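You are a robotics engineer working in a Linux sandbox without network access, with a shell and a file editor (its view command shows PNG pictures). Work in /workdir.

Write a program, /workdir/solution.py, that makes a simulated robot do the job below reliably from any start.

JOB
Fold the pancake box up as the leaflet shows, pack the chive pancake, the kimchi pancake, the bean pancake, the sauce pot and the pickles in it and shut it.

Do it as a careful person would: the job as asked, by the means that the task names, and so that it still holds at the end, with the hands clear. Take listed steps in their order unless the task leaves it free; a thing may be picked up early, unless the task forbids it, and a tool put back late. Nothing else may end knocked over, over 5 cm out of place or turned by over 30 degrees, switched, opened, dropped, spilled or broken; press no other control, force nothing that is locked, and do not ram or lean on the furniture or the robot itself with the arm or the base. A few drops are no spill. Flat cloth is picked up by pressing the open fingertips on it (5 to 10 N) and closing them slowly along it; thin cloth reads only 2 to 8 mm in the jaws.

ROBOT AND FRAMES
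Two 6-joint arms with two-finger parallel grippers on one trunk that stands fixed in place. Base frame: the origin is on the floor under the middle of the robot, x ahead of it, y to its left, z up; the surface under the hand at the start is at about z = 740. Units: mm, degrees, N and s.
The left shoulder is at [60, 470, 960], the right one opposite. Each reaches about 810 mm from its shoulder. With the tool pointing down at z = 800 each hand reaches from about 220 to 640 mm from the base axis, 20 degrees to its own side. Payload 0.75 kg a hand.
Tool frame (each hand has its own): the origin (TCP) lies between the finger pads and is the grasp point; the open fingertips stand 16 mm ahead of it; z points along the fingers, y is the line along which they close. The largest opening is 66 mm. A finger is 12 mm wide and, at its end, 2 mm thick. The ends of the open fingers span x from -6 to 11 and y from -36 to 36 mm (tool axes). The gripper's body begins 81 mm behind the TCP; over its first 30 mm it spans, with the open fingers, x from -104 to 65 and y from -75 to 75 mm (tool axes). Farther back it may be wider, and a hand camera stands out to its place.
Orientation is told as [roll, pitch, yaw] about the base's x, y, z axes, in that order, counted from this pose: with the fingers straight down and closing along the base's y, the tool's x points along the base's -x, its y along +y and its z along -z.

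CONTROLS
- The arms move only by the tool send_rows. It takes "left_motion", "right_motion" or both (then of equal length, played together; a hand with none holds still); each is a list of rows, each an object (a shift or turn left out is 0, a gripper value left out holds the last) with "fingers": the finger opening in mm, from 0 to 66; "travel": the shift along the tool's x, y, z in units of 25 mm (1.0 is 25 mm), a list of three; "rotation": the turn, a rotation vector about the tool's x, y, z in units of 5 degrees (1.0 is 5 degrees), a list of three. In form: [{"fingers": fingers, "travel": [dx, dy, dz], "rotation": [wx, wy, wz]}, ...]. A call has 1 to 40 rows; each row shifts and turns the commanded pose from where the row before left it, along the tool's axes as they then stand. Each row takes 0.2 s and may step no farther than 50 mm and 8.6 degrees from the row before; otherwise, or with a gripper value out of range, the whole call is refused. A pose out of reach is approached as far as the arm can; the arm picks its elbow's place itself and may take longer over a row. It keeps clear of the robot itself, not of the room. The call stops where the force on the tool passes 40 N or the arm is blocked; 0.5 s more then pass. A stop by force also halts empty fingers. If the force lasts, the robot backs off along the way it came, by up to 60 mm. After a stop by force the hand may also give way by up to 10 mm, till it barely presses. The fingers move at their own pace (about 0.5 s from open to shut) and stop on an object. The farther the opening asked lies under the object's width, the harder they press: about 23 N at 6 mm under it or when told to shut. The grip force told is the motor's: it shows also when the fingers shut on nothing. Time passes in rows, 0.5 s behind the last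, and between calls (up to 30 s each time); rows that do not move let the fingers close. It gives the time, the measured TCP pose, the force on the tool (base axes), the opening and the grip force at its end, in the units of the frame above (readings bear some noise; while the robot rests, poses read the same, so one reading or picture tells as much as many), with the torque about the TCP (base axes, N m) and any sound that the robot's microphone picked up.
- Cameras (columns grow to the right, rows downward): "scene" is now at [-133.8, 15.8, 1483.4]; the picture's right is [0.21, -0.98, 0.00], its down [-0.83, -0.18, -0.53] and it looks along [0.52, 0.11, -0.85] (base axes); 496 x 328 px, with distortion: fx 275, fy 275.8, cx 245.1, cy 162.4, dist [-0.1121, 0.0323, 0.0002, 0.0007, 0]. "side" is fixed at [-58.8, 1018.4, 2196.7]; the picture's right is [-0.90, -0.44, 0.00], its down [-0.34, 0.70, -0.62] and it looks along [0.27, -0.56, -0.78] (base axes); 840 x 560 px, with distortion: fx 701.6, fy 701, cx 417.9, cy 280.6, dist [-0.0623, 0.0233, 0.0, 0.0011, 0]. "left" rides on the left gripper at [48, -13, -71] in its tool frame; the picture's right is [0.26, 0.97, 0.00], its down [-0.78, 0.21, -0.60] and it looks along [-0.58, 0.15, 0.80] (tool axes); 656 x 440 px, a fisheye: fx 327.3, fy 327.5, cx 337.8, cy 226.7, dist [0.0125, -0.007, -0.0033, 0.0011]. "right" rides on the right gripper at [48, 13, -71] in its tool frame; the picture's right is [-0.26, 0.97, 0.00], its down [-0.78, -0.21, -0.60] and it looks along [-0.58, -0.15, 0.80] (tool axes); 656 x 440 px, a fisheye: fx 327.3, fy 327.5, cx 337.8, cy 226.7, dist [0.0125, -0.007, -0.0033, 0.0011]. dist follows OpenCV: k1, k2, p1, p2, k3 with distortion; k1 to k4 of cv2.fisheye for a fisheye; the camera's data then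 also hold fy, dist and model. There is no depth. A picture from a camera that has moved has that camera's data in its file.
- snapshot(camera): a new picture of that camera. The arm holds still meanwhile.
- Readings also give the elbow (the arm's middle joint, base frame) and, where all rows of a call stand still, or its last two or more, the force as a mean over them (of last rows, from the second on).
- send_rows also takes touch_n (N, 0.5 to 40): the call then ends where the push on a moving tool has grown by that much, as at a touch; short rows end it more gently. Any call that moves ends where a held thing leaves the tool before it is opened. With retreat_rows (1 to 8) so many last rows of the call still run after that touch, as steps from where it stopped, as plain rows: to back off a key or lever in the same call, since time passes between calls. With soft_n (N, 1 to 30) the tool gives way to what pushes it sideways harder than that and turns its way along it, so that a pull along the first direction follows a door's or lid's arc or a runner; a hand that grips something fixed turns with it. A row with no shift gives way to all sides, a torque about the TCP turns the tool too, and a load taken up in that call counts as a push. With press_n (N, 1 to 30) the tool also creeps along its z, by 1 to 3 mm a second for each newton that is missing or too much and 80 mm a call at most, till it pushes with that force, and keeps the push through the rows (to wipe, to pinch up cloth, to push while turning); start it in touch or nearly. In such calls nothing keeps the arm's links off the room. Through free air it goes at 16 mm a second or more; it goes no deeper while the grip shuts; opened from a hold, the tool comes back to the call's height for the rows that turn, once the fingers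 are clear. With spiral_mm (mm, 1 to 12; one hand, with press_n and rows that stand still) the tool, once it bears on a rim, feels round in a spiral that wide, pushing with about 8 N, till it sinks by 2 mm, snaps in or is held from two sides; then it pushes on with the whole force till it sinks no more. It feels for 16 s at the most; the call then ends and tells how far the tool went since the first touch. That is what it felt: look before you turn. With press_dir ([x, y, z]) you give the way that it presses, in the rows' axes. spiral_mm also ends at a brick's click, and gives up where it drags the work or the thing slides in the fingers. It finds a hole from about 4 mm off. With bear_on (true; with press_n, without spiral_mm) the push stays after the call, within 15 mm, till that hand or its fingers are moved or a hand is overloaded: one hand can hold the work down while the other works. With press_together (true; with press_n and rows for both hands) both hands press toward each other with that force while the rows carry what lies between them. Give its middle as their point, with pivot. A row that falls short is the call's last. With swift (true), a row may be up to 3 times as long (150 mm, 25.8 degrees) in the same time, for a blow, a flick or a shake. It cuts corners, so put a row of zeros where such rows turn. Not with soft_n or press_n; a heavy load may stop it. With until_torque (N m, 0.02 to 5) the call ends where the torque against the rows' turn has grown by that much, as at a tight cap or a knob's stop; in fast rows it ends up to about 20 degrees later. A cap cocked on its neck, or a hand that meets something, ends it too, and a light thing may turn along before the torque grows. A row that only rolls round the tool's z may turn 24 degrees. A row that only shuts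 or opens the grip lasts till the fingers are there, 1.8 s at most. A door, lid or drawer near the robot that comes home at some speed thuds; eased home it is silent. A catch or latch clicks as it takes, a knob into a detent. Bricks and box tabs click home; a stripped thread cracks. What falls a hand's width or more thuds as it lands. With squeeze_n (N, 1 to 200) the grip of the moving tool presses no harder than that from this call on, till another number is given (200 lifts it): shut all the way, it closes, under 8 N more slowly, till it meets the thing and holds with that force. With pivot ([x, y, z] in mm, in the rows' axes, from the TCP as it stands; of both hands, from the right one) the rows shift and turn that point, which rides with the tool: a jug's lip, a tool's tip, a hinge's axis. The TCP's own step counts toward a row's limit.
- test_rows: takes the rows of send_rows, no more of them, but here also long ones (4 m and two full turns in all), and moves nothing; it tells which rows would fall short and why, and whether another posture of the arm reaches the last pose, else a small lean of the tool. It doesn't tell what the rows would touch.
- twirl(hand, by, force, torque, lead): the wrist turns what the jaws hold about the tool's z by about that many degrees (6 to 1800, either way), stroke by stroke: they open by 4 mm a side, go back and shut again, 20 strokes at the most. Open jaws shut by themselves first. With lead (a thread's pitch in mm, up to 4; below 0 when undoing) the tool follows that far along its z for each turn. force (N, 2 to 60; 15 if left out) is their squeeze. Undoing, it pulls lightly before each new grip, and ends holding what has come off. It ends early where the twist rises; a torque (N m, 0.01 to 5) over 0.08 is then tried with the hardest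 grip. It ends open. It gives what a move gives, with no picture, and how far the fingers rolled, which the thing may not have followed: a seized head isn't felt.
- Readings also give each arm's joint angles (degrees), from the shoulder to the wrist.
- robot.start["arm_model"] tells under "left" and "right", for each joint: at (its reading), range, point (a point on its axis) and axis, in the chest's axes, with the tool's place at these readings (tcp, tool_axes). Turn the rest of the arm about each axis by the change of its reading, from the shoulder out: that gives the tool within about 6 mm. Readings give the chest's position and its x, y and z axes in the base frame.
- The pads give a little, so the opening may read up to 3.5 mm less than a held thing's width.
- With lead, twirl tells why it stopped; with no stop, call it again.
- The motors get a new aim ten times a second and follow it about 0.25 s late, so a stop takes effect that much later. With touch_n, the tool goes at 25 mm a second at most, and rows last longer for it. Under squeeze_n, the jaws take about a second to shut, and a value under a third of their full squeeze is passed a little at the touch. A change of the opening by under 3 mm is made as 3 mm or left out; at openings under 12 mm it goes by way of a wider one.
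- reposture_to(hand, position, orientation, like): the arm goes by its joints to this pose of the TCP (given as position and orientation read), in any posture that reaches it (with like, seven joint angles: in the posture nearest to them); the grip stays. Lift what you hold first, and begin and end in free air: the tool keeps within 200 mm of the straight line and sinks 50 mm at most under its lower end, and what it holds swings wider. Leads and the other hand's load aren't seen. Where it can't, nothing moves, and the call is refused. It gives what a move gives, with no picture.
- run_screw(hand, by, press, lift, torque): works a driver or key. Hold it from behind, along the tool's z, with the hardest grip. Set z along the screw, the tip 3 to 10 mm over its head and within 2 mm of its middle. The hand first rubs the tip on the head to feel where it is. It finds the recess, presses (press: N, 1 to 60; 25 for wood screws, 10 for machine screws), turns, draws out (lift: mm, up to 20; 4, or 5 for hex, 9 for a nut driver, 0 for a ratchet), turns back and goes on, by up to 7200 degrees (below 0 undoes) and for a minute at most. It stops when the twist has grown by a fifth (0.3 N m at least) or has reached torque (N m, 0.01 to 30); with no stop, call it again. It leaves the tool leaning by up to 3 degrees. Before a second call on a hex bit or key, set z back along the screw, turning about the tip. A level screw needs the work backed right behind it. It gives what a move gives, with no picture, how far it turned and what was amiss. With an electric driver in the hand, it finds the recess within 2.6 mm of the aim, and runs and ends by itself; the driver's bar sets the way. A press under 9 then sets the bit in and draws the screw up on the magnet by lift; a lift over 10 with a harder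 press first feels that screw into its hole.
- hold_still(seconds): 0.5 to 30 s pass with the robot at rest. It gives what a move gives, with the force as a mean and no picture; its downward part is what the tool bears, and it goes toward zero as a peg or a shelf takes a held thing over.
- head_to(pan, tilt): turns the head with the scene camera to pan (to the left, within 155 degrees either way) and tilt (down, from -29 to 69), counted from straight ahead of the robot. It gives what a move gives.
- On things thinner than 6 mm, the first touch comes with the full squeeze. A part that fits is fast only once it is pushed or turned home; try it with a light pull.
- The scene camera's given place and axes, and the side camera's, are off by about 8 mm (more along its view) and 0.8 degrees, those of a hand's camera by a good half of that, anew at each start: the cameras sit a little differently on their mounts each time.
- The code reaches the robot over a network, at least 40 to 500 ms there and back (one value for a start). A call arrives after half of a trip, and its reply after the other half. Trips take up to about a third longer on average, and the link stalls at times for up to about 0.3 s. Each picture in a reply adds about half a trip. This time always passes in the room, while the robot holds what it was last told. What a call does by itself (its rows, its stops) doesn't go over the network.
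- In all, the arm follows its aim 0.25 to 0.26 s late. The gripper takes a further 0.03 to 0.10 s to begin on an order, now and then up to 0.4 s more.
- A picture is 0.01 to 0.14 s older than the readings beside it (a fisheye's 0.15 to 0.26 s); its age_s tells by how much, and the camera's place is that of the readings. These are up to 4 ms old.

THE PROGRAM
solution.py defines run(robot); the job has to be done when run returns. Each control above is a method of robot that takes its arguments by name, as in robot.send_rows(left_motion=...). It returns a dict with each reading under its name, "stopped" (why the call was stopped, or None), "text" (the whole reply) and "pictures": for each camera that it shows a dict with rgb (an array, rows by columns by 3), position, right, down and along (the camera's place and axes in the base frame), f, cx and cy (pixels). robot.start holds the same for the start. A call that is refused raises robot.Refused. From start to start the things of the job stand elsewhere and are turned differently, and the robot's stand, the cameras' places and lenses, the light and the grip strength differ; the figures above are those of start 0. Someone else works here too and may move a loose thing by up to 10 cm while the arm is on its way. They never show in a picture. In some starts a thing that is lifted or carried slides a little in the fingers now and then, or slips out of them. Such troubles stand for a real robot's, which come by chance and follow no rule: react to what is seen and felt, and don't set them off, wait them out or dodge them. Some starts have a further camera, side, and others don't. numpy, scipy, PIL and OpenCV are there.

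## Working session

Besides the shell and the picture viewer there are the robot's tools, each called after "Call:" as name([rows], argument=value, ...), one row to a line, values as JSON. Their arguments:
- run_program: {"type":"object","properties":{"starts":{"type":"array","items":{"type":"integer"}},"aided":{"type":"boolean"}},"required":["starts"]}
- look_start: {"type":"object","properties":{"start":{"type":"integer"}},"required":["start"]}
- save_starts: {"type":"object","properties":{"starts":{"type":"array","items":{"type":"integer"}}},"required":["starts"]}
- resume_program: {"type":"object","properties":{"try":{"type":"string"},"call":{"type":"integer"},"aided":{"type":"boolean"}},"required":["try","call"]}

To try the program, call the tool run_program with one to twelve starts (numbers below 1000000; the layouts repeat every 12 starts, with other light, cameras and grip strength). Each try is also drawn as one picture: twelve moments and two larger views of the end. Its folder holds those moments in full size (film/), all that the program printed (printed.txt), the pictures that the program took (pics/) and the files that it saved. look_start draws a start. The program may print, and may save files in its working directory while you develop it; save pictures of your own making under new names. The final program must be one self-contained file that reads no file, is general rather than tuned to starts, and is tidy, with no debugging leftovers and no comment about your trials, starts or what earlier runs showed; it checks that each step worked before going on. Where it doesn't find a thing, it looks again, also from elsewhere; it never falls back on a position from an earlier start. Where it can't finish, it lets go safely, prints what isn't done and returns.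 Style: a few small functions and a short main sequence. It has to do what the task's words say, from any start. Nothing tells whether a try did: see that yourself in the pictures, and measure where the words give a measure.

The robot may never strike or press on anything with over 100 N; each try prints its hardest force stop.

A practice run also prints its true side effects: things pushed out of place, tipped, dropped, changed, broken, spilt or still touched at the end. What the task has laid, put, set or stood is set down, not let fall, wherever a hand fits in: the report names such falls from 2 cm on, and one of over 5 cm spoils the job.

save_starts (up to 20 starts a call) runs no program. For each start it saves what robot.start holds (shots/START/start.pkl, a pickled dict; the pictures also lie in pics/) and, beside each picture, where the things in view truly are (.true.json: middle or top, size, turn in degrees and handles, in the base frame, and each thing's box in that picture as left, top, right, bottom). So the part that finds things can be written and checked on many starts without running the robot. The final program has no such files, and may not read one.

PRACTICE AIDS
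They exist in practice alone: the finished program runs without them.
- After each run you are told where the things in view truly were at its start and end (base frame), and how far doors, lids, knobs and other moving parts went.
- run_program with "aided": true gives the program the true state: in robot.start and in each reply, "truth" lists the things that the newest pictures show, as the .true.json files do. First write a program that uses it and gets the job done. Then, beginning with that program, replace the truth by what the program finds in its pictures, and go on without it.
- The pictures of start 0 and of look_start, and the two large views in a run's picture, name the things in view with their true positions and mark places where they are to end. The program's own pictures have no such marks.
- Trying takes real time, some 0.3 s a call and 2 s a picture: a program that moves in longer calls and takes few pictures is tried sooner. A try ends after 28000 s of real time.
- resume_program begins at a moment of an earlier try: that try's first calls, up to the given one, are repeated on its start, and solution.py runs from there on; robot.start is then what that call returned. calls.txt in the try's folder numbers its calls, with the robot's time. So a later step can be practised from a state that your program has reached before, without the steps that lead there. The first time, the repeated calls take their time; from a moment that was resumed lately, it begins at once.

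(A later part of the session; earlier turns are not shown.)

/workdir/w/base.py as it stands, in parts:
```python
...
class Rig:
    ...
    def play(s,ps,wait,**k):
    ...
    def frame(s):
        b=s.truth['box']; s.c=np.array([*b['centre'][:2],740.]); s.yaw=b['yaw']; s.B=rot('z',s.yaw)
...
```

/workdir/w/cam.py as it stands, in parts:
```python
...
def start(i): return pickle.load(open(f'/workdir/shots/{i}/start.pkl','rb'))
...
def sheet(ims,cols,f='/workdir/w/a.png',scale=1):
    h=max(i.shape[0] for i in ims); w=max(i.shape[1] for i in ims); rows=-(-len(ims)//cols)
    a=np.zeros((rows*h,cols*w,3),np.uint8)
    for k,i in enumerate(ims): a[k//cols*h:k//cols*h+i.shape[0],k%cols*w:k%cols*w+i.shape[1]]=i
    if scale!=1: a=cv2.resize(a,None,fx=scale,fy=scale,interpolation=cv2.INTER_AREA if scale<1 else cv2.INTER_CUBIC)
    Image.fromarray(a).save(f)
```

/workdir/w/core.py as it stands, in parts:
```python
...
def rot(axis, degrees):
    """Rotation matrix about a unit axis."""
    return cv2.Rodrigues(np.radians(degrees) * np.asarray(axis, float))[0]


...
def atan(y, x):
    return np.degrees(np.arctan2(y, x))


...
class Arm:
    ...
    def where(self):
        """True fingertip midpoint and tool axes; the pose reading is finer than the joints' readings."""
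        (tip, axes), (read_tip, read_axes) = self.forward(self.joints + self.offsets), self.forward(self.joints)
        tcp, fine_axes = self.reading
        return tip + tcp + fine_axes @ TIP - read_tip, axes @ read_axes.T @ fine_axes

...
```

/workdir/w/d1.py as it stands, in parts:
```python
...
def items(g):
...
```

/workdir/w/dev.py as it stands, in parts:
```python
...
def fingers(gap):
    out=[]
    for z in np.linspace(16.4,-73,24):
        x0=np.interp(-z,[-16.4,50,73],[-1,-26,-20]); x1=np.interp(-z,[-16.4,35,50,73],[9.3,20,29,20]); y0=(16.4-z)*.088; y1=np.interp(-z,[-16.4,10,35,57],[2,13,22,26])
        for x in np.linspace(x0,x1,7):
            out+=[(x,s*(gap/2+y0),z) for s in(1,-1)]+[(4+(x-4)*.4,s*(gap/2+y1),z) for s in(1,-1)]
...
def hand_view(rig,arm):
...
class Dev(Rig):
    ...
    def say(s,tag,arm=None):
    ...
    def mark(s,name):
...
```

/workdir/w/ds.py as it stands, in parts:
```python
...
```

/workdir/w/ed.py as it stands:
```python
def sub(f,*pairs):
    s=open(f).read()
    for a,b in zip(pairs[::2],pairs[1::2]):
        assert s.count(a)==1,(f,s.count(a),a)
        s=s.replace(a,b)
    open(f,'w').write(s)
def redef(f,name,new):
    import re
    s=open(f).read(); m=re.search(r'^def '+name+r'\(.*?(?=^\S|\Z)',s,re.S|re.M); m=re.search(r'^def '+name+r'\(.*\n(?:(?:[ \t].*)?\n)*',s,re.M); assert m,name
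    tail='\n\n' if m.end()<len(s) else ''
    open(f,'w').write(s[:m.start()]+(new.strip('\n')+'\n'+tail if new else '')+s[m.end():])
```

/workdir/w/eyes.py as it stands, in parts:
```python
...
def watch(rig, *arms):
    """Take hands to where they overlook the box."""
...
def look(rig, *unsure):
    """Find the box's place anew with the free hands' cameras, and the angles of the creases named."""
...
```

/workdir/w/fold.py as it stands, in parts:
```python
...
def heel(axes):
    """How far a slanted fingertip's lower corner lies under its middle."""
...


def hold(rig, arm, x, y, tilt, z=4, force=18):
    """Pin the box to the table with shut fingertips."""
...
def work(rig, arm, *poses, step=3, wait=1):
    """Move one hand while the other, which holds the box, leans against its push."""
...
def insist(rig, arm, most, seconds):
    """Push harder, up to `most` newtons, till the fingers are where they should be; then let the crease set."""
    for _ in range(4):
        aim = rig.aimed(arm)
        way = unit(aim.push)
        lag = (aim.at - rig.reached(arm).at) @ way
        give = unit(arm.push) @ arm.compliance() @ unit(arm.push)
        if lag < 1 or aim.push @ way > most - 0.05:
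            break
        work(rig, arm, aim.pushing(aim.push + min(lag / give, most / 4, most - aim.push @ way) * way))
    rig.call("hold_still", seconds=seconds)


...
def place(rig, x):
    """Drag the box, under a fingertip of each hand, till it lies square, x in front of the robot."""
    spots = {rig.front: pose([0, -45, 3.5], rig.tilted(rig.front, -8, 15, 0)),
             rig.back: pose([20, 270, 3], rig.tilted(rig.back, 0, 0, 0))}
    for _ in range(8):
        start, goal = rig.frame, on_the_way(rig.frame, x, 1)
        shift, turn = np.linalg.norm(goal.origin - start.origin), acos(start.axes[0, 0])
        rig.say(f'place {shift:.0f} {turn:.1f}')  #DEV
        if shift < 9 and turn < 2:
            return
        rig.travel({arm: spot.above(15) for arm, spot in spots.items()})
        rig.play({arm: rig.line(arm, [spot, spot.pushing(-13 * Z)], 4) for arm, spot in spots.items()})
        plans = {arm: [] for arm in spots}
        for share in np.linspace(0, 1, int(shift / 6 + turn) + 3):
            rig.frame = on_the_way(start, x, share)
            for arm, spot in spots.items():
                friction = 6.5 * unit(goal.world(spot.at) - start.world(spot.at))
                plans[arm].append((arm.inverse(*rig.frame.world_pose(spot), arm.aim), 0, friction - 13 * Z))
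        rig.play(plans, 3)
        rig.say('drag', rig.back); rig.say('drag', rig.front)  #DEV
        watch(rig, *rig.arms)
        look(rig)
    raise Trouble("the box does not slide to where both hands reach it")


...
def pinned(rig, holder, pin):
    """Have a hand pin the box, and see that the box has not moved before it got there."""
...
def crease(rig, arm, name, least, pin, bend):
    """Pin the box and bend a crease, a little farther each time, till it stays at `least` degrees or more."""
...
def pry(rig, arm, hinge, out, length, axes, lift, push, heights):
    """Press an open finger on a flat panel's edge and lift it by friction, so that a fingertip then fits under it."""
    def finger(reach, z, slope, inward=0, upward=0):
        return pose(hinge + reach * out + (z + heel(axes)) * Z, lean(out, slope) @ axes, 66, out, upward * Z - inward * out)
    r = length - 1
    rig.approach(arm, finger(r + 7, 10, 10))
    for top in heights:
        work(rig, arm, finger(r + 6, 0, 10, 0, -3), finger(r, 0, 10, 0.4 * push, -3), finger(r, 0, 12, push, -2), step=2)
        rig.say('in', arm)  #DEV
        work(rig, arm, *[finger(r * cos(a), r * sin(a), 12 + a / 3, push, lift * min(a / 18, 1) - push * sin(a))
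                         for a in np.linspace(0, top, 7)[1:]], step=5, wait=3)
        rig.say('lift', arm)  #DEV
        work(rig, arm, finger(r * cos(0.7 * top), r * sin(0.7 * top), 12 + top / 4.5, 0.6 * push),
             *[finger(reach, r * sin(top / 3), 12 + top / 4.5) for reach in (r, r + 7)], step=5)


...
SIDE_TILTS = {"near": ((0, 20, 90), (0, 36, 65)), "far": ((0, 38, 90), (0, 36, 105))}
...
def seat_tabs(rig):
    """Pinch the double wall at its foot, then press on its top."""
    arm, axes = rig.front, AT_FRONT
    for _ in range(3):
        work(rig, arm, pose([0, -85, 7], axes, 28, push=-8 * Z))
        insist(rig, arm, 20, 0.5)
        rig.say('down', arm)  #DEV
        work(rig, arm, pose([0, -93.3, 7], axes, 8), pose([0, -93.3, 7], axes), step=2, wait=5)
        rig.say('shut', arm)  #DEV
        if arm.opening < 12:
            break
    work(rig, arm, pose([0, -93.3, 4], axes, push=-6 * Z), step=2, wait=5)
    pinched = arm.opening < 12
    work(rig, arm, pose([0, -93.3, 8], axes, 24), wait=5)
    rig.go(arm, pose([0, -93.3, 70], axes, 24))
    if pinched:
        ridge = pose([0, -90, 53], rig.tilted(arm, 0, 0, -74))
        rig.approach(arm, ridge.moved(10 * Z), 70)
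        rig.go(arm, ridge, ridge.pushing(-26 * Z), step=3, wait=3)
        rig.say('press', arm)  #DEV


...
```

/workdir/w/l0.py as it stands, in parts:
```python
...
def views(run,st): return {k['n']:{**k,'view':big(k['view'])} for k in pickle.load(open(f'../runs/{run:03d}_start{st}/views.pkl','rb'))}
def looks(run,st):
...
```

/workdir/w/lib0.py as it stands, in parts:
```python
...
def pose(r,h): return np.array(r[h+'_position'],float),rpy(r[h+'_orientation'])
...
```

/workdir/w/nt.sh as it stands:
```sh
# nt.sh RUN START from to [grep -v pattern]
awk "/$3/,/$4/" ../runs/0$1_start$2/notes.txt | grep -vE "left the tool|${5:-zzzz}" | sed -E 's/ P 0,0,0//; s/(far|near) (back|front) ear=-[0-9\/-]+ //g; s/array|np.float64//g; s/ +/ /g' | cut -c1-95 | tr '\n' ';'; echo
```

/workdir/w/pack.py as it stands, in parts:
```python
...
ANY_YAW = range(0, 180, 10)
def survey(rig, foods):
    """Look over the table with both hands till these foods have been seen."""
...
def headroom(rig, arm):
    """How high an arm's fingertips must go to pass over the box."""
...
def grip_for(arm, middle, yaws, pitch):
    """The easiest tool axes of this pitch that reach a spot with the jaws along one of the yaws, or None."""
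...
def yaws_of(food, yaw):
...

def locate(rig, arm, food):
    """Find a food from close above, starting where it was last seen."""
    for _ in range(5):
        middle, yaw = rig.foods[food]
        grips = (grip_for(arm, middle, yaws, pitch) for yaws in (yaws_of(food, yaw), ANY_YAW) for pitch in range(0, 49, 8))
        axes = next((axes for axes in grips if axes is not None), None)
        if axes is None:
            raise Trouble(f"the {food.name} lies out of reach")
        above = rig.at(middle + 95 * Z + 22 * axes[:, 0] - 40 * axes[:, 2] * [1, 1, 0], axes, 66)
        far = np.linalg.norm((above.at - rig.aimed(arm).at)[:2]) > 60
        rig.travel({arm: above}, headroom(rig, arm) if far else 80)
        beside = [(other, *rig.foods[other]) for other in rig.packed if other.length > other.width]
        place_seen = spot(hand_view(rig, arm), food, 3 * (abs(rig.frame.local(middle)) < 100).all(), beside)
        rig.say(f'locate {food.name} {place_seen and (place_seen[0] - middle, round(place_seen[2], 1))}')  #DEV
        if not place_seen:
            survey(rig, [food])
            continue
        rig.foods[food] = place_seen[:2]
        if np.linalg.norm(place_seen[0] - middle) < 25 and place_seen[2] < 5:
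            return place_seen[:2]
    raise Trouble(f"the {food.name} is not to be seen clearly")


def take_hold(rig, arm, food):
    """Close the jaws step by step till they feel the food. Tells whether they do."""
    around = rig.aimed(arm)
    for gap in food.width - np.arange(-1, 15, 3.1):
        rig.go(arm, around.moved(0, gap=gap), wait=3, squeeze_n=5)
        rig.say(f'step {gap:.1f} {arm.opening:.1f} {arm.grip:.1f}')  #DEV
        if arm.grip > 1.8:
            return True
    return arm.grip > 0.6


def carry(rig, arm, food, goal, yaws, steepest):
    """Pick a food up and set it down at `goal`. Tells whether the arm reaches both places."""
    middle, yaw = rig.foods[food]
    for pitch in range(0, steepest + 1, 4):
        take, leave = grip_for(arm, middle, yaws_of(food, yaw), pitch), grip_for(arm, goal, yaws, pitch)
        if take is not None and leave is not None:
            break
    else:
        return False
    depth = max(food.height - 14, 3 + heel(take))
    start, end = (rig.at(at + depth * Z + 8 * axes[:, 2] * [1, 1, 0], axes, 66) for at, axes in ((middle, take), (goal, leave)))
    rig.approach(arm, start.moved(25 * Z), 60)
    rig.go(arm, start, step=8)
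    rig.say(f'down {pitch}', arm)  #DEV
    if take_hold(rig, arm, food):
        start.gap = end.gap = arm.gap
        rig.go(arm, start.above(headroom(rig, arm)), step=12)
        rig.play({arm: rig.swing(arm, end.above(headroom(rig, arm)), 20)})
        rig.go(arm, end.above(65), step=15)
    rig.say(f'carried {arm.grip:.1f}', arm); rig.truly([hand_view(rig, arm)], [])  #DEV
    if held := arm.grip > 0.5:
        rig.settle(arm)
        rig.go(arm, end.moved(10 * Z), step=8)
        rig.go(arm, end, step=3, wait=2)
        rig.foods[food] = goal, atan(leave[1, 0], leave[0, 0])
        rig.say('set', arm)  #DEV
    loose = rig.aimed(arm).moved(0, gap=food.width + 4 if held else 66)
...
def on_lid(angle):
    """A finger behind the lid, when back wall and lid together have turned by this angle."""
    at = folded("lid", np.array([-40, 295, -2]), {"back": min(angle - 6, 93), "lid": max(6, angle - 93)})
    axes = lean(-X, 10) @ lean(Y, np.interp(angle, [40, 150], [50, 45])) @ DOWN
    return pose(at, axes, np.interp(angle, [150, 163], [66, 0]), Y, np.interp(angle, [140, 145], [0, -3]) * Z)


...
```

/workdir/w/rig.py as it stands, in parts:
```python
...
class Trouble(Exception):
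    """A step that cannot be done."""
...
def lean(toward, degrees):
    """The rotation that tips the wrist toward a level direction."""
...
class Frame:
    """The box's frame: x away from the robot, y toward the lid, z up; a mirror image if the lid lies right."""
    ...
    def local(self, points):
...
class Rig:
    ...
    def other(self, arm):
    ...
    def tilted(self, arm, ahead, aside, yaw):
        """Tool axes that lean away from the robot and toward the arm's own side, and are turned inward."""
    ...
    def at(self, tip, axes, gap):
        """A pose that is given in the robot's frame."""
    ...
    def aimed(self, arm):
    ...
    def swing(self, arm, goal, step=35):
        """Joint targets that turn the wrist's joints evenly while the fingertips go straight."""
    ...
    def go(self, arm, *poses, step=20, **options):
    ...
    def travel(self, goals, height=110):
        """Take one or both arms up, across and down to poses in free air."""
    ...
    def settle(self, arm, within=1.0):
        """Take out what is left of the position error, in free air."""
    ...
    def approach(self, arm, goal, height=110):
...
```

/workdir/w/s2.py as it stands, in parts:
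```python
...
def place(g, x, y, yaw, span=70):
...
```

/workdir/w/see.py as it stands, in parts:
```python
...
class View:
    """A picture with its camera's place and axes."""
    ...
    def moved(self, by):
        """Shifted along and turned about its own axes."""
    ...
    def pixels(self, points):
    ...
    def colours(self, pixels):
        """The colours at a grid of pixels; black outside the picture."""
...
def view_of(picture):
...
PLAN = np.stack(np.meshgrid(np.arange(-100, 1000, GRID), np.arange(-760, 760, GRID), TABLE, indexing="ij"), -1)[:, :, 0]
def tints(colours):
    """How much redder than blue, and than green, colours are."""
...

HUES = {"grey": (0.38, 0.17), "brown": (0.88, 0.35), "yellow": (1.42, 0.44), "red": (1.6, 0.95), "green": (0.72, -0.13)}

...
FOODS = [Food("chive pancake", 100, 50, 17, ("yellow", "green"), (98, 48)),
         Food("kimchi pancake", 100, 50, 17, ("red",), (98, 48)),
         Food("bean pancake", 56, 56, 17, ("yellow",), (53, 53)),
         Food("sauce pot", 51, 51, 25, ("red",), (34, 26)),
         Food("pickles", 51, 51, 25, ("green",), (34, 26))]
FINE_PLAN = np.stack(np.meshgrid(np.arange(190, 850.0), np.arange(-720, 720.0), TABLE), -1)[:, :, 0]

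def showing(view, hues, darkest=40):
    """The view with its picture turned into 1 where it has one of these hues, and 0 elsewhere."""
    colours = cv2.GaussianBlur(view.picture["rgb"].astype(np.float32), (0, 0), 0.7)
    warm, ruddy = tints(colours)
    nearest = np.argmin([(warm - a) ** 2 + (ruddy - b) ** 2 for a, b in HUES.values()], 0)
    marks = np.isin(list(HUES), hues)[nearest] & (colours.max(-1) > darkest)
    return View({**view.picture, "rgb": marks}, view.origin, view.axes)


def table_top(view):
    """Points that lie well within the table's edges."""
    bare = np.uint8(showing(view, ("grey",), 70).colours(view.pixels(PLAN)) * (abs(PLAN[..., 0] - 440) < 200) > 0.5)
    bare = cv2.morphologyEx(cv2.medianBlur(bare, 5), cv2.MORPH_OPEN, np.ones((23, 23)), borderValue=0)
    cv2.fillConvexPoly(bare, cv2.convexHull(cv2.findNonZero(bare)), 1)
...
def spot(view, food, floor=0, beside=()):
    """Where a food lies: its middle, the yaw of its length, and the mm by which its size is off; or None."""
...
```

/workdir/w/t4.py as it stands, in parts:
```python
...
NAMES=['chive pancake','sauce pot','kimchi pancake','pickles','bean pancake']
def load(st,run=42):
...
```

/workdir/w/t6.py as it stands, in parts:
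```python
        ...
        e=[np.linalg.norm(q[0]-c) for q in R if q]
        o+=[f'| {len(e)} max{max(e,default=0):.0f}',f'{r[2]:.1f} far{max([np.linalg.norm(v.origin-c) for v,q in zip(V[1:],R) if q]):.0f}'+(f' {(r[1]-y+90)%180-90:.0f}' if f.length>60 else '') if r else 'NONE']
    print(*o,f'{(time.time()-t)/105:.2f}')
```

View /workdir/w/a.png

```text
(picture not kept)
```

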